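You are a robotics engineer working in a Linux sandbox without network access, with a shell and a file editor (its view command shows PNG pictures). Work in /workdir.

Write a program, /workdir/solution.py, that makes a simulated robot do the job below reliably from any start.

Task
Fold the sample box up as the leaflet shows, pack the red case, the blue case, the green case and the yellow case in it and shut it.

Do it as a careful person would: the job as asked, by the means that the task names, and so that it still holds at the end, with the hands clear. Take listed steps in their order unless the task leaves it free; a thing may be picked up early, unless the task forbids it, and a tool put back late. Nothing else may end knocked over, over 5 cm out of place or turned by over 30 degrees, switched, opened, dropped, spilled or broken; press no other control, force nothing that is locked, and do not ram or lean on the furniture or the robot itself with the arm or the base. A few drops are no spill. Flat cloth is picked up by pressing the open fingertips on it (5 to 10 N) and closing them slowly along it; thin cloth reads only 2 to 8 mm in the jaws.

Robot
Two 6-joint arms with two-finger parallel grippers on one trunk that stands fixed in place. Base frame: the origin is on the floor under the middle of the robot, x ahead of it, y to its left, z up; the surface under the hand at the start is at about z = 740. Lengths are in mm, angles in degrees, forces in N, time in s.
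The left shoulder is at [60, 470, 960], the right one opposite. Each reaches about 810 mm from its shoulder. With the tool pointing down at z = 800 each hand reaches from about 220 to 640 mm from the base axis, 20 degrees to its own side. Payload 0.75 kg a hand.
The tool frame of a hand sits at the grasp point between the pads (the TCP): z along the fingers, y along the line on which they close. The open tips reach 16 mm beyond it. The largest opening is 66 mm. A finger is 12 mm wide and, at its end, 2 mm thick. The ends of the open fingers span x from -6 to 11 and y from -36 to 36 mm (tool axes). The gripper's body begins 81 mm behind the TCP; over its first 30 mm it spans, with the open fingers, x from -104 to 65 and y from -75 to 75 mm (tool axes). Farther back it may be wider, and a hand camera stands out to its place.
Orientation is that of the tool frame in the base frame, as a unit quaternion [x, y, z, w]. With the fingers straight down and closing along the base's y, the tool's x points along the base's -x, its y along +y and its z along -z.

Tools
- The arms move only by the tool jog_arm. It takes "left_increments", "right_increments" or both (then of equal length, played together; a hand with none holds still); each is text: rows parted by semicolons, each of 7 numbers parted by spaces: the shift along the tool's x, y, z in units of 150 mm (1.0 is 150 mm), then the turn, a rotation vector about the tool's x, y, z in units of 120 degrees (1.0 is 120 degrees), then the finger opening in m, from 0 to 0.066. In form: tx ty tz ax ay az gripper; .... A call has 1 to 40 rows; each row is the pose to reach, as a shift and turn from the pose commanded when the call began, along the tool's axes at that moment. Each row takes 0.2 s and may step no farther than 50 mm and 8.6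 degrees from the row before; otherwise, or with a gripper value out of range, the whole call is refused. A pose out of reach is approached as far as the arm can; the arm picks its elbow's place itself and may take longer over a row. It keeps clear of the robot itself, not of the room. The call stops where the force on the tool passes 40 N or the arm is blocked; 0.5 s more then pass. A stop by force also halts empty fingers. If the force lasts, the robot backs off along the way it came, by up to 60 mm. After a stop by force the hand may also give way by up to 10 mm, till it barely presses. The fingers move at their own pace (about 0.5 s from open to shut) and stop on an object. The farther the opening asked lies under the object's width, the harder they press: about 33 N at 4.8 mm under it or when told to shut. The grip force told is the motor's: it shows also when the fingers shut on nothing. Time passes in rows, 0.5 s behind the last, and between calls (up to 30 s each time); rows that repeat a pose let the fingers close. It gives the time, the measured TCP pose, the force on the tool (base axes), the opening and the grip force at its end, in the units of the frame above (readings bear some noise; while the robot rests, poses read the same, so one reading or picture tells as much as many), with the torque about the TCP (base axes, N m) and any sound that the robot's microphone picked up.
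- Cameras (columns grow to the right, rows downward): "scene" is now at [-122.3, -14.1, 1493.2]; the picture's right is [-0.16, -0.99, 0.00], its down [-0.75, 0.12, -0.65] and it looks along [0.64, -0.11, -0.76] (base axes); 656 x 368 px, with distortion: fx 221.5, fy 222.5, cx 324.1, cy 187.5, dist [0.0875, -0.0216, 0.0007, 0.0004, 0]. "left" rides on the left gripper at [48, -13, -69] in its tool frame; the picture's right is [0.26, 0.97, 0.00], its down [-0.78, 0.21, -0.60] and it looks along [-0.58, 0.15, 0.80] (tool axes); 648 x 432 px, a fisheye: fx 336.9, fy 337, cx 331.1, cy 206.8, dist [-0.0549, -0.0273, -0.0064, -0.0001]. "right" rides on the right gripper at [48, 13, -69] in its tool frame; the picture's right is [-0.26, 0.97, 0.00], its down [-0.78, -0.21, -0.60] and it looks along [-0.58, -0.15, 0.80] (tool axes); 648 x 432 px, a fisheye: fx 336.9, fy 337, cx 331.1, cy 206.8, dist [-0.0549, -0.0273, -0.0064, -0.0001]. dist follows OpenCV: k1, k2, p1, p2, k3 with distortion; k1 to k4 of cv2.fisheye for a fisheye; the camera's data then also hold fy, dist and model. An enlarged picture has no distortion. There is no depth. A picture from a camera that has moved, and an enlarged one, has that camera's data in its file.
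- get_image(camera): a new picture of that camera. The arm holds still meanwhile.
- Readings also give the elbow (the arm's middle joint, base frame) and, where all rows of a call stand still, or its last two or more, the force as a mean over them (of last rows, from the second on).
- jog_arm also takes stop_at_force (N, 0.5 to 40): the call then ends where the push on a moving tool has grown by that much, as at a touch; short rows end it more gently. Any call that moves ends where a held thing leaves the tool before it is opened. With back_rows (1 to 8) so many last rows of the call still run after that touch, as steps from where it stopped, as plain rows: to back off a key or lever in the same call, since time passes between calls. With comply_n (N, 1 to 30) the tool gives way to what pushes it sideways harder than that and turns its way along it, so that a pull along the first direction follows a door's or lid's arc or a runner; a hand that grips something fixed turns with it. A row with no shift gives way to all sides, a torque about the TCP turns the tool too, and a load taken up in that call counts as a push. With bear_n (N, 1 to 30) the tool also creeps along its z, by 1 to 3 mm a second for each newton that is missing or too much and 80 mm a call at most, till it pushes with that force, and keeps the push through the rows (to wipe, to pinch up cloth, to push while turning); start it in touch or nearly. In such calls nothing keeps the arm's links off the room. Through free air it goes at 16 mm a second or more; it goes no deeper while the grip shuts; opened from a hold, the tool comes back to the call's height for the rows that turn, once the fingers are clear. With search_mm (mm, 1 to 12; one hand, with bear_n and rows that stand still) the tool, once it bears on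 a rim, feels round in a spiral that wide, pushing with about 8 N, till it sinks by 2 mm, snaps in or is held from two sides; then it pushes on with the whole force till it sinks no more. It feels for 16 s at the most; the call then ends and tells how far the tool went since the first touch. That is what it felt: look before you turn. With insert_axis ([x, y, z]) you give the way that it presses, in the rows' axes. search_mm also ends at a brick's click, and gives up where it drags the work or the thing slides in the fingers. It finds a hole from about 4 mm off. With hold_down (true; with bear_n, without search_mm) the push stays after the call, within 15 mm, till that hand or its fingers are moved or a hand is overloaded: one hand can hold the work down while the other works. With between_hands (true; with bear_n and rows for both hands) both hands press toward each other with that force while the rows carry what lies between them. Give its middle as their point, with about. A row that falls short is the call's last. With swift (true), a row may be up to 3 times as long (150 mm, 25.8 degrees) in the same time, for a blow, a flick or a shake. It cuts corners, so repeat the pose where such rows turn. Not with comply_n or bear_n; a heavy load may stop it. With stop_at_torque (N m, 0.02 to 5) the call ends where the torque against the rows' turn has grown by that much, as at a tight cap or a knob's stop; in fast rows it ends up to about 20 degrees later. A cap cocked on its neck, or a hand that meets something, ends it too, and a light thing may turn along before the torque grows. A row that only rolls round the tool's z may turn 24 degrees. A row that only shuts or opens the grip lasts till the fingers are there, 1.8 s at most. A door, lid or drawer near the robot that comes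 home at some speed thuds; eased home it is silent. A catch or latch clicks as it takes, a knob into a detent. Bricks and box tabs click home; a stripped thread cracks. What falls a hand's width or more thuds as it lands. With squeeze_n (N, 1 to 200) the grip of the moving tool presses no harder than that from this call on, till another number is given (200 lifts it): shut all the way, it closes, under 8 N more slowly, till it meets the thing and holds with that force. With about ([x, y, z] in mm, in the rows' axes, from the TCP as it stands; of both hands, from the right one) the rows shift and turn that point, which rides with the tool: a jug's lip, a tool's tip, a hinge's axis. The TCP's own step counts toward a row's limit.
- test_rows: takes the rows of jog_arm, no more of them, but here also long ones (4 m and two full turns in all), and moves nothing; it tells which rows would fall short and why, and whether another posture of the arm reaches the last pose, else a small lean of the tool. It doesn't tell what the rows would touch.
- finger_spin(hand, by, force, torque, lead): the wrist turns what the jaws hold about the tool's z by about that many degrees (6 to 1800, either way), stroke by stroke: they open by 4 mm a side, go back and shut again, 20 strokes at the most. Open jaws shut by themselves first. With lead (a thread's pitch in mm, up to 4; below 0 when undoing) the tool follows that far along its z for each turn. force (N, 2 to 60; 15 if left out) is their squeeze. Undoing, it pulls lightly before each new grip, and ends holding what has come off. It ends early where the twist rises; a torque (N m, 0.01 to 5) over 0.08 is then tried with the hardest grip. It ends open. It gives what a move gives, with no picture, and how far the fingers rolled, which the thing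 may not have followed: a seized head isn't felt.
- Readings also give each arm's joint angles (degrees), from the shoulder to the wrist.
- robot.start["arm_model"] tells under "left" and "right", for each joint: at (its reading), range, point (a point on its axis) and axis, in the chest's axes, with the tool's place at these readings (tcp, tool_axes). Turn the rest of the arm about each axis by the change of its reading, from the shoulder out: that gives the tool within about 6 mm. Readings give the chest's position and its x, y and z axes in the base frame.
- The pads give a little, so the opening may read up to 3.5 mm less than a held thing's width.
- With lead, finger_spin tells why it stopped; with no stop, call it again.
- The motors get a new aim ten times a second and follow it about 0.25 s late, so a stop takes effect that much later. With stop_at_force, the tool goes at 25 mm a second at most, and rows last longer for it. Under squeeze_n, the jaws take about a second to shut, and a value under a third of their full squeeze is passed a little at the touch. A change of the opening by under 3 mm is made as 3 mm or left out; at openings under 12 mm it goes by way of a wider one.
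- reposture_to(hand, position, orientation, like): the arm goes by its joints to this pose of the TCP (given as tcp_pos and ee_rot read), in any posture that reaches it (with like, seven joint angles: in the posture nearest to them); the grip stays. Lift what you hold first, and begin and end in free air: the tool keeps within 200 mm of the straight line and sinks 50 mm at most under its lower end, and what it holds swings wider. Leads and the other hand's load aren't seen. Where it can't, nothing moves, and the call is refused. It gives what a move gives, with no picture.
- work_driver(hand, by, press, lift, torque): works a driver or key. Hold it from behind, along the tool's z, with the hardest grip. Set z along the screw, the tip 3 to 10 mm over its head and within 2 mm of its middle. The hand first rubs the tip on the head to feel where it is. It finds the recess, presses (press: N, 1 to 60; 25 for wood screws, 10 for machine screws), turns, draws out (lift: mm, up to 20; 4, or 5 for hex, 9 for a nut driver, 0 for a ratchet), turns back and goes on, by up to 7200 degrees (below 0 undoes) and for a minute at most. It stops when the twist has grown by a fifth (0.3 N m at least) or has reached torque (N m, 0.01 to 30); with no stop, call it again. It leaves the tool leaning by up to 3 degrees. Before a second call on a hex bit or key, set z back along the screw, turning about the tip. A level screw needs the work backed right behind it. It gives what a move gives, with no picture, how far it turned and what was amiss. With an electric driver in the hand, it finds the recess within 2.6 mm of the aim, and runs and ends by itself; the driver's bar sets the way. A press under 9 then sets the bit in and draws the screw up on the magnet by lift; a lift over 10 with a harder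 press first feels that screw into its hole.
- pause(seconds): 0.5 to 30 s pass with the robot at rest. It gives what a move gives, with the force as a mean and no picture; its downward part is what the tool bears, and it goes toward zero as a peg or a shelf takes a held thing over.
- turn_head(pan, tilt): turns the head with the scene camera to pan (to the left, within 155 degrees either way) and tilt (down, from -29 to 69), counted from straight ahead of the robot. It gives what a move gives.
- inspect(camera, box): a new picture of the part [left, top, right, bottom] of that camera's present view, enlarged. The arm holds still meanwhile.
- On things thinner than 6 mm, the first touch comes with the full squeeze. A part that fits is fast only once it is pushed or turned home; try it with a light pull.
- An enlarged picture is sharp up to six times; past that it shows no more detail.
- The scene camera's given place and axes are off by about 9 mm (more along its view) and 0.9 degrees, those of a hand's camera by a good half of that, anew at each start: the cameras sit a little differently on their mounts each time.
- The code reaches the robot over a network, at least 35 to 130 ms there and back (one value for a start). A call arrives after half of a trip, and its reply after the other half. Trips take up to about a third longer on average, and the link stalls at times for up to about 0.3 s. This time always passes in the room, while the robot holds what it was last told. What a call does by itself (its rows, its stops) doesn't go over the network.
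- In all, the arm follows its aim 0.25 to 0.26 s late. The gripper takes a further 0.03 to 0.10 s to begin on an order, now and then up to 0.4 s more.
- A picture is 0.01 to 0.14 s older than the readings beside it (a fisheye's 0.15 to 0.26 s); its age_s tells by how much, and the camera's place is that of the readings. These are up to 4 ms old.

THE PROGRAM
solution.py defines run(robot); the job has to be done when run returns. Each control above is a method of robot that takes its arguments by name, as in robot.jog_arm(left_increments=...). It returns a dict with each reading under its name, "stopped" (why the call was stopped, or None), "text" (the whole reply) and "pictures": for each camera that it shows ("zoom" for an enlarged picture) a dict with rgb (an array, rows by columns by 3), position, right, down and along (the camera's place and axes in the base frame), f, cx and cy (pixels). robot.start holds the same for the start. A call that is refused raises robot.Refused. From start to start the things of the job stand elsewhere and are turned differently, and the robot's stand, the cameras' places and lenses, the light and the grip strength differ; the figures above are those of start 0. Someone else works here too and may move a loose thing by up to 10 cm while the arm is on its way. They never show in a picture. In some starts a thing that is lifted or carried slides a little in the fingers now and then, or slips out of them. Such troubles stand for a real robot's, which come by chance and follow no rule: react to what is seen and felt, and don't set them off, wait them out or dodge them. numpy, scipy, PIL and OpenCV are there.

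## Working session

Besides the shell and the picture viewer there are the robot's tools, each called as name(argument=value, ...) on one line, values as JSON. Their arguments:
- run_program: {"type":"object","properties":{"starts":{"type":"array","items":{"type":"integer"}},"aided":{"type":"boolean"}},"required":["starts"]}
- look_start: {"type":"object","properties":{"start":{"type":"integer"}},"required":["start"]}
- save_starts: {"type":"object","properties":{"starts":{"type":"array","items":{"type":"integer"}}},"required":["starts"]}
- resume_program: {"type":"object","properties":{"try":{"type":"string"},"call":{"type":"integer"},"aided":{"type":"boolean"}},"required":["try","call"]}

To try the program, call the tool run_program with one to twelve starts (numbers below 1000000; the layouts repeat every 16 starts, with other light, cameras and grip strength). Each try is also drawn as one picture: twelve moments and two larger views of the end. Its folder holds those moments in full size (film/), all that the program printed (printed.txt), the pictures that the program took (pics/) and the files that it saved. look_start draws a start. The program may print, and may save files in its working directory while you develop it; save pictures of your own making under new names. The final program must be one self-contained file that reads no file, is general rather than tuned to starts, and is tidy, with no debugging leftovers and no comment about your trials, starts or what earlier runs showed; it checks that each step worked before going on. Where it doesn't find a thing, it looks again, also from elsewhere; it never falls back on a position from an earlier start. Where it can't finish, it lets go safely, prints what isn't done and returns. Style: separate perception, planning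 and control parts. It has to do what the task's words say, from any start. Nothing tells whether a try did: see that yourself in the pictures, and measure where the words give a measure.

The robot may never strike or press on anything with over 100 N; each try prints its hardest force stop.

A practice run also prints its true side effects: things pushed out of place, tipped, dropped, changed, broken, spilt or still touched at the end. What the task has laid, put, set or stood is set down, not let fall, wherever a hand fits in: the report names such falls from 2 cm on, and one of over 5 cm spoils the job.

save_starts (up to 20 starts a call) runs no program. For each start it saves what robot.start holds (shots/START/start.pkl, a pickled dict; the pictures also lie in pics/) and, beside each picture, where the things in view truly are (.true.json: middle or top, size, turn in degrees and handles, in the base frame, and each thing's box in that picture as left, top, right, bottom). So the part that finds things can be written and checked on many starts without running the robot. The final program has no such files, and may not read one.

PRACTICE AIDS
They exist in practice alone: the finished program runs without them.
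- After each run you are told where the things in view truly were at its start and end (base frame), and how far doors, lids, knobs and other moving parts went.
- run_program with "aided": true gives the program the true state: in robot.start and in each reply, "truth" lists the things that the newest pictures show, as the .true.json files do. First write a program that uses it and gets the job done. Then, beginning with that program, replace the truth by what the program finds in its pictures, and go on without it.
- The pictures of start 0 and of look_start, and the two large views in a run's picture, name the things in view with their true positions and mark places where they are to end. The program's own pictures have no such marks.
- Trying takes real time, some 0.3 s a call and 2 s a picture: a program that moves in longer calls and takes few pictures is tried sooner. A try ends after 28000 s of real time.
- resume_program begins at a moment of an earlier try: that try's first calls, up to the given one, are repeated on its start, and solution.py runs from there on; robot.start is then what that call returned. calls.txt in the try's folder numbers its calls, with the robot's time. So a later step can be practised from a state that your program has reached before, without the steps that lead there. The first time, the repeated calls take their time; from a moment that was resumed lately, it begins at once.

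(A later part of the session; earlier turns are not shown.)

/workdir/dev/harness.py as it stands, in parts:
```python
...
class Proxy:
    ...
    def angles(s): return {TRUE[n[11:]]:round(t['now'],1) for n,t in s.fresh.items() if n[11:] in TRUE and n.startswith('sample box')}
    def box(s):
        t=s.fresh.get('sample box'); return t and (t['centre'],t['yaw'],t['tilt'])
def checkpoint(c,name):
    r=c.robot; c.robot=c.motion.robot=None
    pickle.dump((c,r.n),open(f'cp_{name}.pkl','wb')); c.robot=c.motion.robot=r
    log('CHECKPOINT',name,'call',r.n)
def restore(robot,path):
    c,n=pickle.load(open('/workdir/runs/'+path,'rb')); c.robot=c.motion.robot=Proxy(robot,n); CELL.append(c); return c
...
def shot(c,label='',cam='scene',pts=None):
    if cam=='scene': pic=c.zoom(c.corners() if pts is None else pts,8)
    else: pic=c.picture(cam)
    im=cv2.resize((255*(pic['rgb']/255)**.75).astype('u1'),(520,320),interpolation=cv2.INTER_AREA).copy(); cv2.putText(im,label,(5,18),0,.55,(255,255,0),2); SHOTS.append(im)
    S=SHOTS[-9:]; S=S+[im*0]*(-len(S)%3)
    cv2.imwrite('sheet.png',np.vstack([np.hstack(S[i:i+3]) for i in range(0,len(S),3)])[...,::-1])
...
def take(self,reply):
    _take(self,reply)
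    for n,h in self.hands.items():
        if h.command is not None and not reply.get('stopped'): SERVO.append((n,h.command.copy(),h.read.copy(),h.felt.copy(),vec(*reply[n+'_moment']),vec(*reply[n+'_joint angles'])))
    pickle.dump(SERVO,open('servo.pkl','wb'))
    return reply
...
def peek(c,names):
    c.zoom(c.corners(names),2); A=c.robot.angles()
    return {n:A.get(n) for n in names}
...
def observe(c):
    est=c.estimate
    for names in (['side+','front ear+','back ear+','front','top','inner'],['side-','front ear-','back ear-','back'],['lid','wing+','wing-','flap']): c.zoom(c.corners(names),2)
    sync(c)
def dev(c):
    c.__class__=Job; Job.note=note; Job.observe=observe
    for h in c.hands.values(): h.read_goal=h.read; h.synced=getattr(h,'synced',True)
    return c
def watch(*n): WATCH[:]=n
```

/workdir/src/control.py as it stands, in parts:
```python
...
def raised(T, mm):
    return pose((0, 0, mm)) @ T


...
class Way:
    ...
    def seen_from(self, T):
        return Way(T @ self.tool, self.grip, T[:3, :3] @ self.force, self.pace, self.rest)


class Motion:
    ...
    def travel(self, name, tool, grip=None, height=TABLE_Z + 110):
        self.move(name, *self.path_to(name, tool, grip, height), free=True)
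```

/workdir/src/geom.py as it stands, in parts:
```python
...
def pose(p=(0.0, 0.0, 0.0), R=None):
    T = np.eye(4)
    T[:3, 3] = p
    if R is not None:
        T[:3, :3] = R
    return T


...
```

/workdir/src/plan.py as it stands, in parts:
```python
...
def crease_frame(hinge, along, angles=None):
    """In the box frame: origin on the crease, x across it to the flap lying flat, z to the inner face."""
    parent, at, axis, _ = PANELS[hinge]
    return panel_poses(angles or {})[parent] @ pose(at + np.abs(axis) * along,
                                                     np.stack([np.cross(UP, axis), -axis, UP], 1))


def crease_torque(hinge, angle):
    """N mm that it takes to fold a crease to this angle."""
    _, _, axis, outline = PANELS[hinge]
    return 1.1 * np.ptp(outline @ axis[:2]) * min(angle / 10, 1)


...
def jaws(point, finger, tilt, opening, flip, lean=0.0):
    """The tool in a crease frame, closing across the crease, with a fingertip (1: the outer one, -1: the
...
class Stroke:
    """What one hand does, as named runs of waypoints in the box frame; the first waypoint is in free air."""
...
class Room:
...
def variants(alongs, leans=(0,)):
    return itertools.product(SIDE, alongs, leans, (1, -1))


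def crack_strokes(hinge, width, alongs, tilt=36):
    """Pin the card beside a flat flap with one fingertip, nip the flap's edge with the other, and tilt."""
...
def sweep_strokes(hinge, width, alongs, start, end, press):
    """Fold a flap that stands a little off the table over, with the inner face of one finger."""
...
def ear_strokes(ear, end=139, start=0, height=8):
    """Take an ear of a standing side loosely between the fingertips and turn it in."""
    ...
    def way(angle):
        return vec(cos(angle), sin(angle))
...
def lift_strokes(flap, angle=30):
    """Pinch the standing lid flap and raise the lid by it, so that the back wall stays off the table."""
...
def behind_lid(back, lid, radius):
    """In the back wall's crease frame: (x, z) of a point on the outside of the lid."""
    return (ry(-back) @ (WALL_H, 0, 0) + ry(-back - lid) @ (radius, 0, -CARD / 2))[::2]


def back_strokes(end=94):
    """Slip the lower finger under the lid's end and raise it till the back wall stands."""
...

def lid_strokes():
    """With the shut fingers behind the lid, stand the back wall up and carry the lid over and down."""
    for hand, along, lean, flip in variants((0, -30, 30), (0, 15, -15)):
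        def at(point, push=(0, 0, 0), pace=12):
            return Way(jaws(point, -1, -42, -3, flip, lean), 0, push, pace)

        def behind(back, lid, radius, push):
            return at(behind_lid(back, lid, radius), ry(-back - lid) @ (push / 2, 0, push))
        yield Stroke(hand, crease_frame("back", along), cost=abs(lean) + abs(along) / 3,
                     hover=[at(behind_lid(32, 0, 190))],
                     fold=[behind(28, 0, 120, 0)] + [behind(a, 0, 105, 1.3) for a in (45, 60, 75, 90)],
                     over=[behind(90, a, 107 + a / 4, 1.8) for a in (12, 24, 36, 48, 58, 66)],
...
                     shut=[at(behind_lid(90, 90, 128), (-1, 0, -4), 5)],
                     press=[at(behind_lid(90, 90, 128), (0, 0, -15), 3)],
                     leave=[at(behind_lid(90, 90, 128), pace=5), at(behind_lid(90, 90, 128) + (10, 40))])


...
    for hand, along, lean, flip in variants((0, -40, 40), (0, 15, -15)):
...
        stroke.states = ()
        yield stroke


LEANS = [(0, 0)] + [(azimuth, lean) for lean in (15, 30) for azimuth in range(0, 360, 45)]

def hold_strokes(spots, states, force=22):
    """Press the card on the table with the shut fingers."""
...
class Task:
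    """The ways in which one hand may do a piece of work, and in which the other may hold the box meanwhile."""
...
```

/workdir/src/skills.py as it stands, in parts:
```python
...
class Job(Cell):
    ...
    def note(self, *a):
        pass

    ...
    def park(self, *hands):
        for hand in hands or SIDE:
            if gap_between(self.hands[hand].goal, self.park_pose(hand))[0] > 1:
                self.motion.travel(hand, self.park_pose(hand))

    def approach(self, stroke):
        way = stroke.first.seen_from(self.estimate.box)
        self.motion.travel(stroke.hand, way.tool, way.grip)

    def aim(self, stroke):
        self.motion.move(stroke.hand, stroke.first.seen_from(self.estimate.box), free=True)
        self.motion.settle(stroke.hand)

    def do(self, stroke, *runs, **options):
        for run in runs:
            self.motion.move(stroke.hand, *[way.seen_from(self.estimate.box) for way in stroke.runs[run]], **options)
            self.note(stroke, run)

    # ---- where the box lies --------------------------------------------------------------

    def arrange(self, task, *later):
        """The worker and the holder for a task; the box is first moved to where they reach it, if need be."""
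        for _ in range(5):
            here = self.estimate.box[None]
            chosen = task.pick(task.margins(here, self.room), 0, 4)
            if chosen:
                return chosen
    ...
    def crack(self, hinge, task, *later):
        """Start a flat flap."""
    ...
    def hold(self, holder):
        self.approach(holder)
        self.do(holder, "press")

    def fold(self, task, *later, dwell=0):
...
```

```bash
cd /workdir; d=$(ls -d runs/*/ | tail -1); cat ${d}out.txt | cut -c1-220; cp ${d}sheet.png s.png
```

```text
left right left
   r press tip [ -1.3 -15.4   3.9] off [-1.3 -5.4 -0.2] F [-4.  -3.8 21.9] w 0.0 {'back': 0.1, 'lid': -0.1, 'flap': None} [341.0, -108.0, 741.0]
   l pinch tip [-7.8  0.8 20. ] off [-3.4  0.8 -0.9] F [-3.3 -1.5  0.9] w 1.8 {'back': 0.1, 'lid': 0.1, 'flap': 100.3} [342.0, -108.0, 741.0]
   l lift tip [-21.6   0.4  71.9] off [-3.3  0.4 -1.1] F [-4.8 -2.  -1.9] w 1.8 {'back': 14.2, 'lid': 3.6, 'flap': 99.9} [342.0, -108.0, 741.0]
   l leave tip [-35.7   0.3 104.1] off [-0.6  0.3  0.4] F [ 0.7 -1.1 -1.3] w 29.8 {'back': 4.7, 'lid': -1.3, 'flap': 99.8} [342.0, -108.0, 741.0]
sync  45 114 [ 347.2 -103.7  -13.2] ([342.0, -108.0, 741.0], -14.0, 0) front:89 top:88 inner:90 back:5 flap:100 side+:89 fe+:80 be+:89 wing+:102 side-:89 fe-:90 be-:91 wing-:97
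   l fold tip [-40.8   0.7 190. ] off [-0.   0.7 -1.4] F [ 3.6  2.6 -1.3] w 65.8 {'back': 84.6, 'lid': 10.9, 'flap': 99.8} [342.0, -107.0, 741.0]
   l leave tip [190.1  -0.4 218.8] off [ 1.2 -0.4  0.2] F [-0.1 -0.5 -0.7] w 65.6 {'back': 39.3, 'lid': 0.0, 'flap': 99.7} [342.0, -107.0, 741.0]
   r leave tip [  1.1 -11.8  20.1] off [ 1.1 -1.8  1. ] F [-0.4 -1.  -0.8] w 0.0 {'back': 39.0, 'lid': -0.0, 'flap': 99.7} [342.0, -108.0, 741.0]
sync  59 216 [ 347.2 -105.   -13.7] ([342.0, -108.0, 741.0], -14.0, 0) front:89 top:88 inner:91 back:39 flap:100 side+:89 fe+:80 be+:89 wing+:102 side-:89 fe-:90 be-:91 wing-:97
CHECKPOINT raised call 728
left right
   r press tip [-3.5 -0.9 46.8] off [ 0.  -0.9  0.3] F [ 6.7 -0.9 19.4] w 0.0 {'back': 38.9, 'lid': -0.1, 'flap': 99.7} [342.0, -108.0, 741.0]
   l fold tip [ -0.2   0.9 151.4] off [-0.5  0.9  0.3] F [2.7 2.2 0.3] w 0.0 {'back': 85.6, 'lid': 6.0, 'flap': 99.7} [342.0, -107.0, 741.0]
   l over tip [-112.3   -0.3   94.9] off [ 1.1 -0.3 -2.7] F [3.5 1.9 1.3] w 0.0 {'back': 90.6, 'lid': 65.2, 'flap': 99.7} [342.0, -107.0, 741.0]
CHECKPOINT over call 740
   l shut tip [-127.1    0.5   43.4] off [ 2.   0.5 -4.1] F [4.6 0.9 3.5] w 0.0 {'back': 90.3, 'lid': 90.9, 'flap': 99.7} [342.0, -107.0, 741.0]
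None
   l press tip [-126.8    1.6   39.3] off [ 2.3  1.6 -8.2] F [-3.4 -2.2 10.1] w 0.0 {'back': 90.5, 'lid': 92.5, 'flap': 99.8} [342.0, -107.0, 741.0]
None
CHECKPOINT press call 746
   l leave tip [-118.4   -1.6   87.9] off [ 0.7 -1.6  0.4] F [-2.3 -1.6 -0.3] w 0.0 {'back': None, 'lid': 75.5, 'flap': 101.4} [342.0, -107.0, 741.0]
   r leave tip [-4.  -2.8 61.7] off [-0.5 -2.8  0.2] F [ 0.5 -0.9 -1.2] w 0.0 {'back': None, 'lid': 56.3, 'flap': 101.4} [342.0, -107.0, 741.0]
sync  24 101 [ 349.1 -103.8  -13.7] ([342.0, -107.0, 741.0], -14.0, 0) front:89 top:89 inner:90 back:90 lid:56 flap:101 side+:90 fe+:80 be+:88 wing+:102 side-:90 fe-:90 be-:88 wing-:97
CHECKPOINT end call 758
```

View /workdir/s.png

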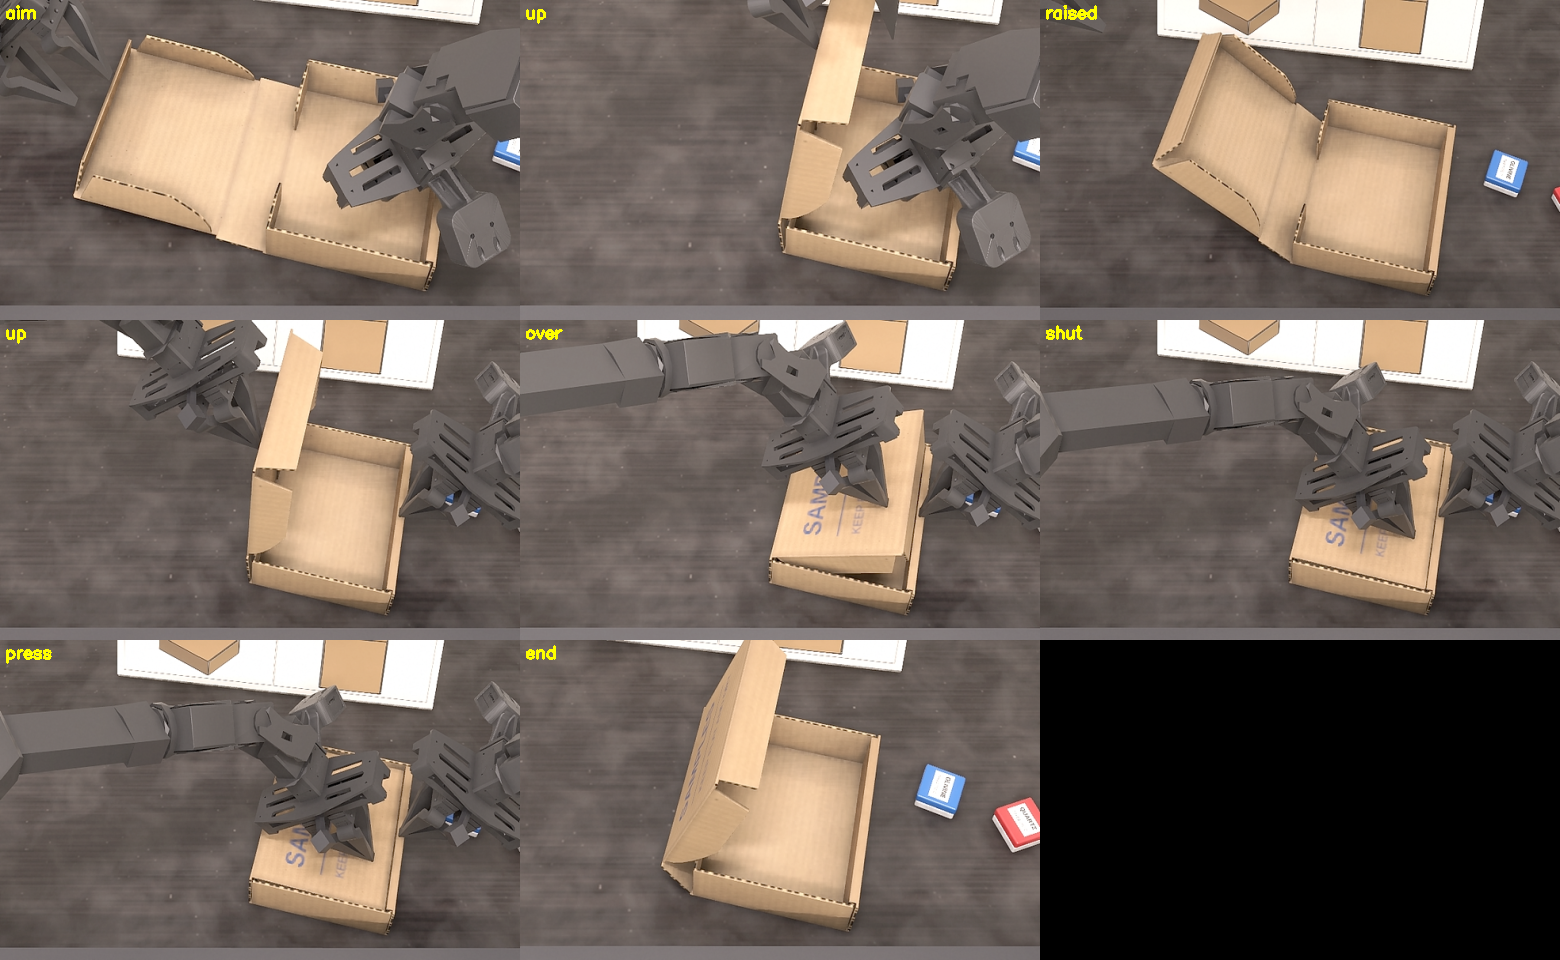

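```bash
cd /workdir; python3 - <<'E'
s=open('src/plan.py').read()
a=s.index('def wall_strokes'); b=s.index('LEANS = ')
s=s[:a]+'''def wall_strokes(force=22, gape=14):
    """Press on the top of the front wall, leaning away from the lid; the inner finger then tucks its flap in."""
    for hand, along, lean, flip in variants((0, -40, 40), (0, 15, -15)):
        def at(opening):
            return jaws((-2.5, WALL_H + CARD / 2), 1, -42, opening, flip, lean)
        stroke = Stroke(hand, crease_frame("front", along), cost=abs(lean) / 3 + abs(along) / 5, hover=[Way(raised(at(0), 9), 0)],
                        press=[Way(at(0), force=(-3, 0, -force / 2), pace=4), Way(at(0), force=(-6, 0, -force), pace=4, rest=1)],
                        tuck=[Way(at(gape), gape, (-6, 0, -force), pace=2, rest=2)],
                        leave=[Way(at(gape), force=(0, 0, -5)), Way(pose((14, 0, 12)) @ at(gape), pace=5)])
        stroke.states = ()
        yield stroke


'''+s[b:]
s=s.replace('''                     shut=[at(behind_lid(90, 78, 126), (-1, 0, -3), 5), at(''','''                     tuck=[at(behind_lid(90, 80, 126), (-1, 0, -3), 4)],
                     shut=[at(''')
open('src/plan.py','w').write(s)
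E
cat > solution.py <<'E'
import sys; sys.path.insert(0,'/workdir/dev')
from harness import *
@guarded
def run(robot):
    c=dev(restore(robot,'055_start10/cp_wing-.pkl')); m=c.motion
    watch('flap')
    c.crack('flap',Task(crack_strokes('flap',36,(0,-45,45))))
    S=list(sweep_strokes('flap',36,(0,-45,45),20,112,7))
    c.fold(Task(S,hold_strokes([(0,190),(0,150),(0,230),(40,150),(-40,150),(0,100)],[{**c.estimate.angles,'flap':120}])),dwell=5)
    for e in ('back ear+','back ear-'):
        watch(e)
        c.fold(Task(ear_strokes(e,158,80,26),hold_strokes([(0,-30),(0,30),(0,100),(0,150)],[c.estimate.angles])),dwell=5)
    checkpoint(c,'ears')
    watch('back','lid','flap')
    w,h=c.arrange(Task(back_strokes(),hold_strokes([(0,-30),(0,-10)],[{**c.estimate.angles,'back':92}])))
    t=Task(lift_strokes(c.estimate.angles['flap'],40),[h]); l,_=c.arrange(t)
    c.hold(h); c.approach(l); c.aim(l); c.do(l,'pinch',squeeze_n=200); c.do(l,'lift','leave'); c.observe()
    c.approach(w); c.aim(w); c.do(w,'fold'); shot(c,'up'); m.take(c.robot.pause(seconds=5)); c.do(w,'leave')
    c.do(h,'leave'); c.park(h.hand); c.observe()
    checkpoint(c,'raised')
    w,h=c.arrange(Task(lid_strokes(),wall_strokes()))
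    print(w.hand,h.hand)
    c.hold(h); m.travel(w.hand,c.estimate.box@w.first.tool,0,TABLE_Z+190); c.aim(w); c.do(w,'fold')
    c.do(w,'over'); shot(c,'over'); checkpoint(c,'over')
    c.do(h,'tuck'); shot(c,'tuck'); c.do(w,'tuck'); shot(c,'down'); c.do(h,'leave'); shot(c,'left')
    c.do(w,'shut'); print(m.reply.get('heard')); c.do(w,'press');  print(m.reply.get('heard')); shot(c,'press'); checkpoint(c,'press')
    m.take(c.robot.pause(seconds=8)); c.do(w,'leave'); c.park(); c.observe(); shot(c,'end'); m.take(c.robot.pause(seconds=30)); print(peek(c,['back','lid','flap']))
E
```

```text
(no output)
```

resume_program(try="055_start10", call=573, aided=true)

```text
start 10: the program ran to its end; ended at 1138 s after 186 calls; force stops 0; side effects: none; picture: runs/061_start10/film.png
truly, at the start (base frame, mm): sample box middle [357.0, -25.0, 741.0], turned -8.0 degrees; red case middle [339.0, -344.0, 749.0], turned -161.0 degrees; sample box inside top [357.0, -24.0, 743.0], turned -8.0 degrees; blue case middle [377.0, -268.0, 749.0], turned 156.0 degrees; green case middle [276.0, 315.0, 749.0], turned 180.0 degrees; yellow case middle [474.0, 343.0, 749.0], turned -114.0 degrees; sample box inner wall middle [337.0, -174.0, 741.0], turned to 0.0 degrees (shut 90.0, open 0.0); sample box wall top middle [340.0, -149.0, 741.0], turned to -0.0 degrees (shut 90.0, open 0.0); sample box front wall middle [343.0, -124.0, 741.0], turned to -0.0 degrees (shut 90.0, open 0.0); sample box right front ear middle [456.0, -141.0, 741.0], turned to -0.0 degrees (shut 90.0, open 0.0); sample box lid middle [383.0, 166.0, 741.0], turned to 0.0 degrees (shut 90.0, open 0.0); sample box left front ear middle [230.0, -111.0, 741.0], turned to -0.0 degrees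 (shut 90.0, open 0.0); sample box right side middle [470.0, -41.0, 741.0], turned to 0.0 degrees (shut 90.0, open 0.0); sample box lid flap middle [395.0, 255.0, 741.0], turned to 0.0 degrees (shut 90.0, open 0.0); sample box left lid wing middle [280.0, 183.0, 741.0], turned to 0.0 degrees (shut 90.0, open 0.0); sample box back wall middle [370.0, 73.0, 741.0], turned to -0.0 degrees (shut 90.0, open 0.0)
truly, at the end (base frame, mm): sample box middle [365.0, -114.0, 741.0], turned -26.0 degrees; red case middle [339.0, -344.0, 749.0], turned -161.0 degrees; sample box inside top [365.0, -112.0, 743.0], turned -26.0 degrees; blue case middle [377.0, -268.0, 749.0], turned 156.0 degrees; green case middle [276.0, 315.0, 749.0], turned 180.0 degrees; yellow case middle [474.0, 343.0, 749.0], turned -114.0 degrees; sample box wall top middle [333.0, -180.0, 787.0], turned to 88.6 degrees (shut 90.0, open 0.0); sample box front wall middle [331.0, -183.0, 764.0], turned to 89.3 degrees (shut 90.0, open 0.0); sample box inner wall middle [335.0, -177.0, 765.0], turned to 90.4 degrees (shut 90.0, open 0.0); sample box left front ear middle [276.0, -153.0, 764.0], turned to 89.6 degrees (shut 90.0, open 0.0); sample box right side middle [447.0, -154.0, 764.0], turned to 89.4 degrees (shut 90.0, open 0.0); sample box lid flap middle [392.0, -58.0, 931.0], turned to 0.5 degrees (shut 90.0, open 0.0); sample box right lid wing middle [470.0, -88.0, 843.0], turned to 101.2 degrees (shut 90.0, open 0.0); sample box left side middle [282.0, -74.0, 764.0], turned to 89.4 degrees (shut 90.0, open 0.0); sample box lid middle [402.0, -36.0, 845.0], turned to 55.2 degrees (shut 90.0, open 0.0); sample box left lid wing middle [318.0, -15.0, 843.0], turned to 96.4 degrees (shut 90.0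, open 0.0)
truly, parts that move: sample box inner wall turns from 90 (shut) to 0 (open) degrees: 0 at the start, 0 to 90.6 on the way, 90.4 at the end; sample box wall top turns from 90 (shut) to 0 (open) degrees: -0 at the start, -0 to 88.8 on the way, 88.6 at the end; sample box front wall turns from 90 (shut) to 0 (open) degrees: -0 at the start, -0 to 90.7 on the way, 89.3 at the end; sample box right front ear turns from 90 (shut) to 0 (open) degrees: -0 at the start, -0 to -0 on the way, -0 at the end; sample box lid turns from 90 (shut) to 0 (open) degrees: 0 at the start, -0.8 to 94.1 on the way, 55.2 at the end; sample box left front ear turns from 90 (shut) to 0 (open) degrees: -0 at the start, -0 to 89.6 on the way, 89.6 at the end; sample box right side turns from 90 (shut) to 0 (open) degrees: 0 at the start, 0 to 89.4 on the way, 89.4 at the end; sample box lid flap turns from 90 (shut) to 0 (open) degrees: 0 at the start, -49.2 to 120.8 on the way, 0.5 at the end
```

```bash
cd /workdir; d=$(ls -d runs/*/ | tail -1); grep -v '^sync' ${d}out.txt | cut -c1-200; cp ${d}sheet.png s.png
```

```text
   l press tip [10.   2.7 -0.5] off [ 1.5  2.7 -0.2] F [-0.2  1.4 28.6] w 65.2 {'flap': 0.3} [371.0, -5.0, 741.0]
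   l nip tip [13.5  2.4 -0.6] off [ 8.6  2.4 -0.5] F [ 4.8  2.4 31.2] w 58.2 {'flap': 0.3} [372.0, -2.0, 742.0]
   l tilt tip [-1.7  2.7 12.1] off [ 0.4  2.7 -5.1] F [ 1.6  2.  22.1] w 36.4 {'flap': 17.4} [372.0, -2.0, 742.0]
grasp 0.0
   l leave tip [10.2 -1.7 16.4] off [ 2.2 -1.7  1. ] F [-0.3 -2.1 -2.2] w 65.6 {'flap': 17.4} [373.0, -8.0, 742.0]
   r press tip [-0.8 96.3  4.2] off [-0.8 -3.7 -1.1] F [-0.2 -6.  21.5] w 0.0 {'flap': None} [373.0, -8.0, 741.0]
   l fold tip [-43.9  -2.1  22.8] off [-3.2 -2.1 -0. ] F [5.2 0.8 3.1] w 66.0 {'flap': 118.5} [373.0, -8.0, 741.0]
   l press tip [-44.1  -2.2  22.7] off [-3.4 -2.2 -0.1] F [3.4 0.6 1.2] w 66.0 {'flap': 119.0} [373.0, -8.0, 741.0]
   l leave tip [-18.3  -0.   50.9] off [ 0.3 -0.   0.8] F [-0.3  0.  -0.9] w 65.6 {'flap': 70.1} [373.0, -8.0, 741.0]
   r leave tip [-0.8 98.3 17.4] off [-0.8 -1.7 -2.9] F [ 0.5  2.8 -0.4] w 0.0 {'flap': None} [372.0, -9.0, 741.0]
   r press tip [ -0.6 -31.9   2.4] off [-0.6 -1.9 -0.4] F [-1.2 -3.5 11.5] w 0.0 {'back ear+': 79.7} [372.0, -9.0, 741.0]
shifted [ -25.  -112.5    0. ] [ -25.3 -109.2    0. ]
   r press tip [-1.1 19.2  2.4] off [-1.1 -0.8 -0.4] F [-0.8 -1.  14.3] w 0.0 {'back ear+': 79.6} [350.0, -102.0, 741.0]
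shifted [  0. -25.   0.] [ -1.9 -23.2   0. ]
   l press tip [ -1.8 153.1   4.8] off [-1.8  3.1 -0.5] F [-3.8  3.8 23.1] w 0.8 {'back ear+': 79.6} [349.0, -122.0, 742.0]
   r fold tip [-35.3   0.5  21.6] off [4.2 0.5 7.4] F [-4.2 -5.2  5.1] w 5.4 {'back ear+': 147.9} [351.0, -122.0, 742.0]
   r leave tip [ -3.7 -37.6  41.1] off [ 0.4 -0.6 -0.7] F [ 0.2  2.  -0.3] w 15.6 {'back ear+': 87.8} [352.0, -122.0, 742.0]
   l leave tip [ -1.5 155.   17.6] off [-1.5  5.  -2.8] F [ 0.1 -0.9 -0.7] w 0.8 {'back ear+': 87.8} [351.0, -120.0, 742.0]
   l press tip [ -2.6 152.1   4.5] off [-2.6  2.1 -0.9] F [-3.4  1.7 21.2] w 0.8 {'back ear-': 79.9} [351.0, -120.0, 741.0]
   r fold tip [-37.8   2.4  15.8] off [1.7 2.4 1.6] F [ 1.7 -1.2  2.2] w 4.8 {'back ear-': 154.6} [351.0, -120.0, 742.0]
   r leave tip [-4.4 38.1 42.5] off [-0.3  1.1  0.7] F [ 0.3 -1.4 -0.3] w 16.0 {'back ear-': 91.9} [351.0, -120.0, 742.0]
   l leave tip [ -2.  151.9  17.9] off [-2.   1.9 -2.4] F [ 1.8 -0.1 -1.7] w 0.8 {'back ear-': 91.9} [351.0, -119.0, 741.0]
CHECKPOINT ears call 688
   r press tip [ -2.6 -13.2   2.7] off [-2.6 -3.2 -0.1] F [-0.5 -4.9 21. ] w 0.0 {'back': 0.1, 'lid': -0.1, 'flap': None} [351.0, -119.0, 741.0]
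   l pinch tip [ 4.6 -0.  18.3] off [-2.4 -0.  -0.4] F [1.7 3.3 4. ] w 1.8 {'back': None, 'lid': -0.1, 'flap': 68.9} [351.0, -119.0, 741.0]
   l lift tip [-9.3  0.2 74.7] off [-2.5  0.2  0.3] F [-2.4 -2.5 -1.9] w 1.8 {'back': 14.1, 'lid': 3.7, 'flap': 68.0} [351.0, -119.0, 741.0]
   l leave tip [ -3.9  -1.4 109.4] off [ 0.8 -1.4  0.1] F [-0.6 -1.1 -2.2] w 29.8 {'back': 5.7, 'lid': -0.7, 'flap': 68.0} [351.0, -119.0, 741.0]
   l fold tip [-41.8   1.3 189.8] off [-1.   1.3 -1.5] F [ 3.4  2.7 -0.9] w 65.6 {'back': 85.8, 'lid': 10.6, 'flap': 68.0} [351.0, -118.0, 741.0]
   l leave tip [189.2  -0.5 219.2] off [ 0.3 -0.5  0.5] F [ 0.1 -0.6 -1.8] w 65.6 {'back': 40.4, 'lid': 0.1, 'flap': 64.1} [351.0, -118.0, 741.0]
   r leave tip [  1.4 -11.   18.1] off [ 1.4 -1.   0.3] F [-1.2  0.7 -2.2] w 0.0 {'back': 39.8, 'lid': -0.0, 'flap': 64.1} [351.0, -120.0, 741.0]
CHECKPOINT raised call 723
left right
   r press tip [-1.6 -0.6 47. ] off [ 0.9 -0.6  0.5] F [ 8.  -2.6 20.9] w 0.0 {'back': 39.6, 'lid': -0.1, 'flap': 64.1} [352.0, -119.0, 741.0]
   l fold tip [ -0.6   1.1 153.3] off [-1.8  1.1  1.2] F [2.2 1.7 1.5] w 0.0 {'back': 86.4, 'lid': 5.9, 'flap': 64.1} [352.0, -119.0, 741.0]
   l over tip [-112.1   -0.2   98. ] off [ 0.4 -0.2 -0.6] F [4.6 2.2 1.6] w 0.0 {'back': 90.6, 'lid': 64.7, 'flap': 64.1} [352.0, -119.0, 741.0]
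CHECKPOINT over call 733
   r tuck tip [-4.3  0.  50.4] off [ 3.4  0.  -0.7] F [ 7.6 -0.1 21.3] w 9.6 {'back': 90.6, 'lid': 60.7, 'flap': 74.4} [354.0, -121.0, 742.0]
   l tuck tip [-121.9  -15.4  103.9] off [  2.2 -15.4  33.6] F [25.3 14.6 23.5] w 0.0 {'back': 90.6, 'lid': 62.9, 'flap': 70.1} [359.0, -125.0, 742.0]
   r leave tip [ 6.6 -1.5 61.7] off [ 0.3 -1.5 -1.5] F [-1.4  0.2 -1.7] w 13.6 {'back': None, 'lid': 77.4, 'flap': -12.0} [368.0, -116.0, 742.0]
   l shut tip [-126.4   -3.2   47.6] off [ 1.8 -3.2 -0.9] F [3.1 2.1 3.9] w 0.0 {'back': None, 'lid': 89.3, 'flap': -43.9} [366.0, -115.0, 741.0]
None
   l press tip [-125.1   -2.4   45.5] off [ 3.2 -2.4 -3. ] F [-0.7 -4.3  9.8] w 0.0 {'back': 88.4, 'lid': 92.2, 'flap': -44.5} [365.0, -114.0, 741.0]
None
CHECKPOINT press call 747
   l leave tip [-116.8    0.    88.5] off [1.5 0.  0. ] F [-2.2 -2.8 -1.6] w 0.0 {'back': 86.6, 'lid': 86.3, 'flap': -0.0} [365.0, -114.0, 741.0]
{'back': None, 'lid': 55.2, 'flap': 0.5}
CHECKPOINT end call 759
```

View /workdir/s.png

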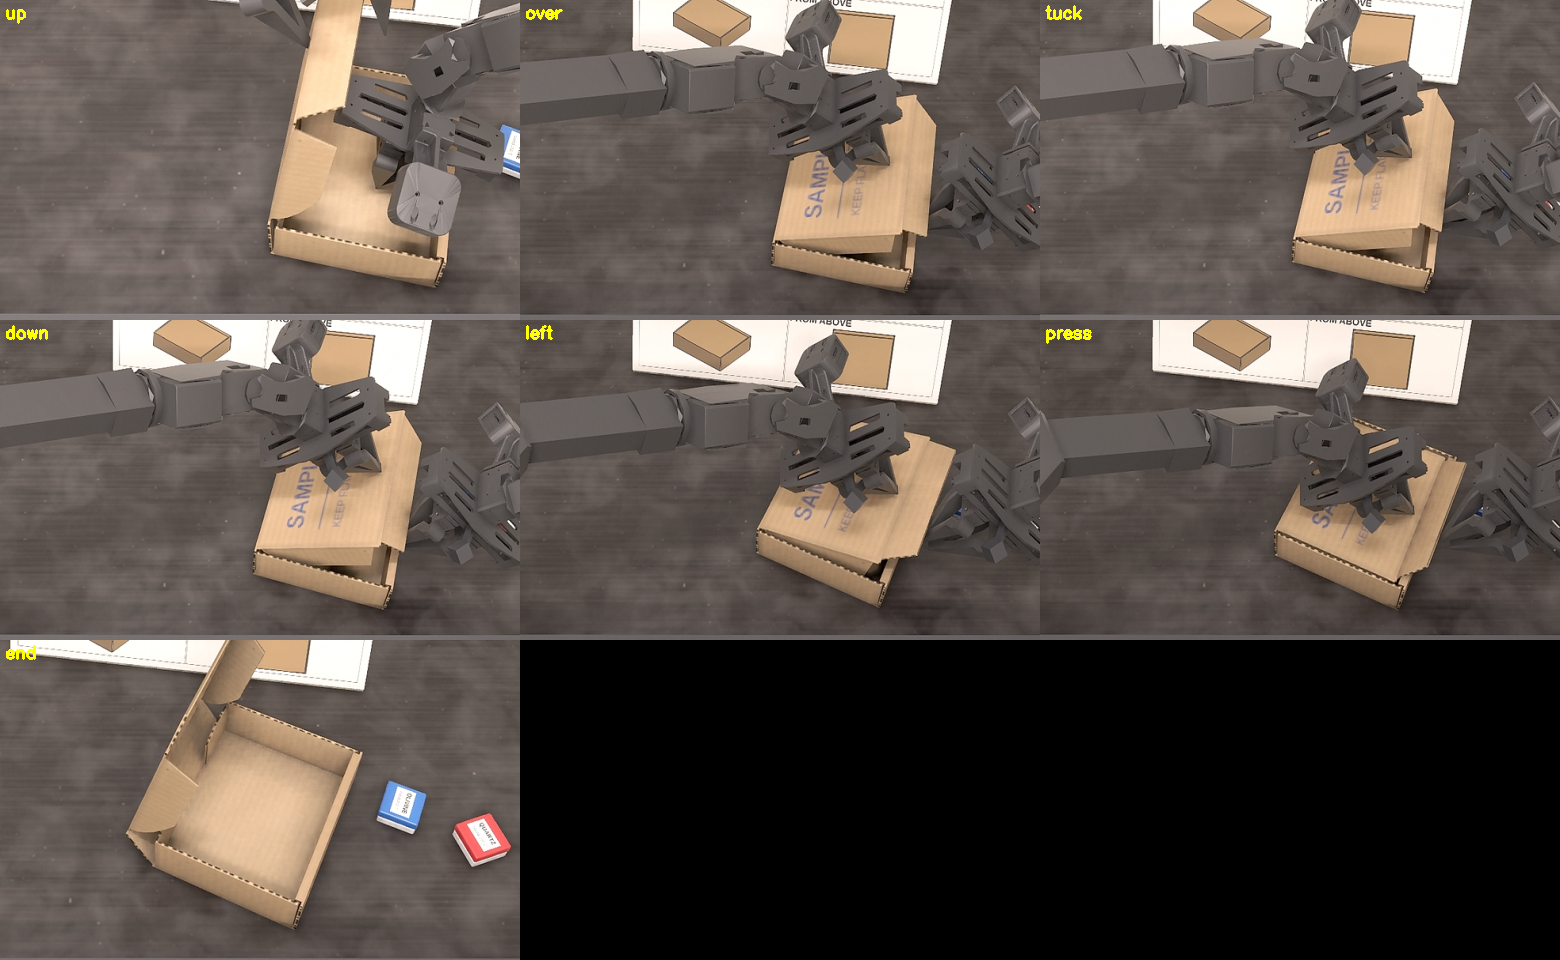

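```bash
cd /workdir; python3 - <<'E'
s=open('src/plan.py').read()
a=s.index('def lid_strokes'); b=s.index('LEANS = ')
s=s[:a]+'''LID_STAGES = {"over": 58, "low": 70, "tuck": 80}


def lid_strokes(radius=54):
    """Carry the lid up and over with the upper fingertip, till the lower one backs the back wall."""
    for hand, along, lean, flip in variants((0, -30, 30), (0, 15, -15)):
        def at(point, push=(0, 0, 0), pace=12):
            tilt = min(42, np.degrees(np.arccos(np.clip((CARD / 2 - point[0]) / 66, 0, 1))))
            return Way(jaws(point, -1, -tilt, 66, flip, lean), 66, push, pace)

        def behind(back, lid, r, pace=12, more=(0, 0, 0)):
            torque = crease_torque("lid", 90) - 65 * sin(lid)
            return at(behind_lid(back, lid, r), ry(-back - lid) @ (0, 0, torque / r) + more, pace)
        shut = behind_lid(90, 90, radius)
        yield Stroke(hand, crease_frame("back", along), cost=abs(lean) + abs(along) / 3,
                     hover=[at(behind_lid(32, 0, 190))],
                     fold=[at(behind_lid(28, 0, 120))] + [behind(a, 0, r) for a, r in ((45, 105), (60, 105), (75, 95), (86, 75))]
                     + [behind(90, 0, radius - 4)],
                     over=[behind(90, a, radius - 4 + a / 15, 6) for a in np.linspace(12, LID_STAGES["over"], 5)],
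                     low=[behind(90, LID_STAGES["low"], radius, 4)],
                     brace=[behind(90, LID_STAGES["low"], radius, 4, (-k, 0, 0)) for k in (0, 1, 2, 3)],
                     tuck=[behind(90, LID_STAGES["tuck"], radius, 3, (-3, 0, 0))],
                     press=[at(shut, (-2, 0, -8), 2), at(shut, (-3, 0, -18), 2)],
                     leave=[at(shut, pace=3), at(shut + (12, 14), pace=5), at(shut + (20, 50))])


def on_flap(lid, flap, radius):
    """In the front wall's crease frame: (x, z) of a point on the outside of the lid's flap."""
    x, z = behind_lid(90, lid, FLAP_V - LID_V) + (ry(-90 - lid) @ (0, 0, CARD / 2) + ry(-90 - lid - flap) @ (radius, 0, -CARD / 2))[::2]
    return vec(-2 * WALL_V - x, z)


def wall_strokes(force=22):
    """Press on the top of the front wall, leaning away from the lid; then tuck the lid's flap in."""
    for hand, along, lean, flip in variants((0, -40, 40), (0, 15, -15)):
        def at(point, push=(0, 0, 0), pace=4, rest=0):
            return Way(jaws(point, -1, -42, 0, flip, lean), 0, push, pace, rest)
        top, low = vec(-3, WALL_H + CARD / 2), LID_STAGES["low"]
        stroke = Stroke(hand, crease_frame("front", along), cost=abs(lean) / 3 + abs(along) / 5, hover=[at(top + (0, 9))],
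                        press=[at(top, (-3, 0, -force / 2)), at(top, (-6, 0, -force), rest=1)],
                        off=[at(top, (0, 0, -5)), at(top + (6, 5)), at(top + (30, 10), pace=8), at(top + (25, 40), pace=8), at(on_flap(low, 42, 25))],
                        brace=[at(on_flap(low, f, 25), (-push, 0, -push / 3), 3) for f, push in ((62, 0), (76, 1.5), (90, 3), (103, 4.5))],
                        tuck=[at(on_flap(LID_STAGES["tuck"], 100, 18), (-5, 0, -1), 3, 2)],
                        leave=[at(top + (0, 6)), at(top + (25, 20), pace=8)])
        stroke.states = ()
        yield stroke


'''+s[b:]
open('src/plan.py','w').write(s)
s=open('src/skills.py').read()
s=s.replace('''    # ---- where the box lies''','''    def do_both(self, strokes, run, **options):
        self.motion.run({s.hand: [way.seen_from(self.estimate.box) for way in s.runs[run]] for s in strokes}, **options)
        for stroke in strokes:
            self.note(stroke, run)

    # ---- where the box lies''')
open('src/skills.py','w').write(s)
E
cat > solution.py <<'E'
import sys; sys.path.insert(0,'/workdir/dev')
from harness import *
@guarded
def run(robot):
    c=dev(restore(robot,'061_start10/cp_raised.pkl')); m=c.motion
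    watch('back','lid','flap')
    w,h=c.arrange(Task(lid_strokes(),wall_strokes()))
    print(w.hand,h.hand)
    c.hold(h); m.travel(w.hand,c.estimate.box@w.first.tool,66,TABLE_Z+190); c.aim(w); c.do(w,'fold'); shot(c,'up')
    c.do(w,'over'); shot(c,'over'); checkpoint(c,'over')
    c.do(h,'off'); c.do(w,'low'); shot(c,'low'); c.do_both((w,h),'brace'); shot(c,'brace'); c.do_both((w,h),'tuck'); shot(c,'tuck'); c.do(h,'leave'); shot(c,'left')
    c.do(w,'press');  print(m.reply.get('heard')); shot(c,'press'); checkpoint(c,'press')
    m.take(c.robot.pause(seconds=8)); c.do(w,'leave'); c.park(); c.observe(); shot(c,'end'); m.take(c.robot.pause(seconds=30)); print(peek(c,['back','lid','flap']))
E
```

```text
(no output)
```

resume_program(try="061_start10", call=723, aided=true)

```text
start 10: the program ran to its end; ended at 1157 s after 45 calls; force stops 0; side effects: none; picture: runs/062_start10/film.png
truly, at the start (base frame, mm): sample box middle [357.0, -25.0, 741.0], turned -8.0 degrees; red case middle [339.0, -344.0, 749.0], turned -161.0 degrees; sample box inside top [357.0, -24.0, 743.0], turned -8.0 degrees; blue case middle [377.0, -268.0, 749.0], turned 156.0 degrees; green case middle [276.0, 315.0, 749.0], turned 180.0 degrees; yellow case middle [474.0, 343.0, 749.0], turned -114.0 degrees; sample box inner wall middle [337.0, -174.0, 741.0], turned to 0.0 degrees (shut 90.0, open 0.0); sample box wall top middle [340.0, -149.0, 741.0], turned to -0.0 degrees (shut 90.0, open 0.0); sample box front wall middle [343.0, -124.0, 741.0], turned to -0.0 degrees (shut 90.0, open 0.0); sample box right front ear middle [456.0, -141.0, 741.0], turned to -0.0 degrees (shut 90.0, open 0.0); sample box lid middle [383.0, 166.0, 741.0],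 turned to 0.0 degrees (shut 90.0, open 0.0); sample box left front ear middle [230.0, -111.0, 741.0], turned to -0.0 degrees (shut 90.0, open 0.0); sample box right side middle [470.0, -41.0, 741.0], turned to 0.0 degrees (shut 90.0, open 0.0); sample box lid flap middle [395.0, 255.0, 741.0], turned to 0.0 degrees (shut 90.0, open 0.0); sample box left lid wing middle [280.0, 183.0, 741.0], turned to 0.0 degrees (shut 90.0, open 0.0); sample box back wall middle [370.0, 73.0, 741.0], turned to -0.0 degrees (shut 90.0, open 0.0)
truly, at the end (base frame, mm): sample box middle [340.0, -155.0, 741.0], turned -13.0 degrees; red case middle [339.0, -344.0, 749.0], turned -161.0 degrees; sample box inside top [340.0, -153.0, 743.0], turned -13.0 degrees; blue case middle [377.0, -268.0, 749.0], turned 156.0 degrees; green case middle [276.0, 315.0, 749.0], turned 180.0 degrees; yellow case middle [474.0, 343.0, 749.0], turned -114.0 degrees; sample box wall top middle [323.0, -226.0, 787.0], turned to 88.6 degrees (shut 90.0, open 0.0); sample box front wall middle [323.0, -230.0, 764.0], turned to 89.3 degrees (shut 90.0, open 0.0); sample box inner wall middle [324.0, -223.0, 765.0], turned to 90.5 degrees (shut 90.0, open 0.0); sample box lid flap middle [351.0, -103.0, 923.0], turned to 54.7 degrees (shut 90.0, open 0.0); sample box right side middle [429.0, -175.0, 764.0], turned to 89.1 degrees (shut 90.0, open 0.0); sample box left side middle [250.0, -135.0, 764.0], turned to 89.2 degrees (shut 90.0, open 0.0); sample box right lid wing middle [436.0, -105.0, 845.0], turned to 101.7 degrees (shut 90.0, open 0.0); sample box left lid wing middle [272.0, -68.0, 845.0], turned to 96.6 degrees (shut 90.0, open 0.0); sample box lid middle [359.0, -70.0, 847.0], turned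 to 51.6 degrees (shut 90.0, open 0.0); sample box left back ear middle [291.0, -68.0, 764.0], turned to 88.9 degrees (shut 90.0, open 0.0)
truly, parts that move: sample box inner wall turns from 90 (shut) to 0 (open) degrees: 0 at the start, 0 to 90.6 on the way, 90.5 at the end; sample box wall top turns from 90 (shut) to 0 (open) degrees: -0 at the start, -0 to 88.7 on the way, 88.6 at the end; sample box front wall turns from 90 (shut) to 0 (open) degrees: -0 at the start, -0 to 90.6 on the way, 89.3 at the end; sample box right front ear turns from 90 (shut) to 0 (open) degrees: -0 at the start, -0 to -0 on the way, -0 at the end; sample box lid turns from 90 (shut) to 0 (open) degrees: 0 at the start, -0.8 to 85.8 on the way, 51.6 at the end; sample box left front ear turns from 90 (shut) to 0 (open) degrees: -0 at the start, -0 to 89.6 on the way, 89.6 at the end; sample box right side turns from 90 (shut) to 0 (open) degrees: 0 at the start, 0 to 89.1 on the way, 89.1 at the end; sample box lid flap turns from 90 (shut) to 0 (open) degrees: 0 at the start, 0 to 120.8 on the way, 54.7 at the end
```

```bash
cd /workdir; d=$(ls -d runs/*/ | tail -1); grep -v '^sync' ${d}out.txt | cut -c1-200; cp ${d}sheet.png s.png
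```

```text
left right
   r press tip [-3.2 -0.1 47.2] off [-0.2 -0.1  0.7] F [ 1.4  1.1 17.9] w 0.0 {'back': 39.8, 'lid': -0.0, 'flap': 64.1} [351.0, -120.0, 741.0]
   l fold tip [20.7  3.  74. ] off [-5.2  3.   1. ] F [2.6 2.8 1.2] w 65.6 {'back': 89.1, 'lid': 5.8, 'flap': 64.1} [351.0, -120.0, 741.0]
   l over tip [-17.4  -3.3  51.4] off [ 3.  -3.3 -1.4] F [2.9 1.7 2.5] w 65.6 {'back': 90.6, 'lid': 53.7, 'flap': 64.1} [351.0, -120.0, 741.0]
CHECKPOINT over call 736
   r off tip [ 5.5  1.2 86.2] off [0.5 1.2 0.2] F [ 1.7 -0.4  0.3] w 0.0 {'back': 90.6, 'lid': 52.5, 'flap': 64.1} [348.0, -124.0, 741.0]
   l low tip [-24.7  -2.   48.4] off [-0.3 -2.   4.1] F [5.4 4.  6.9] w 65.8 {'back': 90.6, 'lid': 59.2, 'flap': 66.6} [348.0, -125.0, 741.0]
   l brace tip [-25.7  -2.3  47.9] off [-1.3 -2.3  3.5] F [6.3 2.9 6.2] w 65.6 {'back': 90.6, 'lid': 60.1, 'flap': 106.6} [348.0, -126.0, 741.0]
   r brace tip [-13.4   1.3  67.8] off [ 0.9  1.3 -1.6] F [ 3.  -0.2  0. ] w 0.0 {'back': 90.6, 'lid': 60.1, 'flap': 106.8} [348.0, -126.0, 741.0]
   l tuck tip [-28.9  -2.4  44.2] off [-3.2 -2.4  7.1] F [5.5 3.3 7.6] w 65.6 {'back': 90.6, 'lid': 66.9, 'flap': 110.4} [348.0, -128.0, 741.0]
   r tuck tip [-11.4   1.   51.5] off [-0.5  1.  -0.5] F [ 1.   0.6 -0.8] w 0.0 {'back': 90.6, 'lid': 66.9, 'flap': 110.4} [348.0, -128.0, 741.0]
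   r leave tip [22.   0.4 67. ] off [0.  0.4 0.5] F [-1.1  1.4 -1.8] w 0.0 {'back': 90.6, 'lid': 72.9, 'flap': 64.1} [345.0, -128.0, 741.0]
   l press tip [-30.8   2.7  30. ] off [-4.5  2.7  1.4] F [-0.3 -2.2 13.4] w 66.0 {'back': 90.6, 'lid': 85.3, 'flap': 40.0} [345.0, -128.0, 741.0]
None
CHECKPOINT press call 755
   l leave tip [-10.2  -0.6  76.2] off [-0.7 -0.6  1.8] F [-3.  -1.8 -1.4] w 65.6 {'back': 56.2, 'lid': 53.8, 'flap': 54.7} [340.0, -155.0, 741.0]
{'back': None, 'lid': 51.6, 'flap': 54.7}
CHECKPOINT end call 768
```

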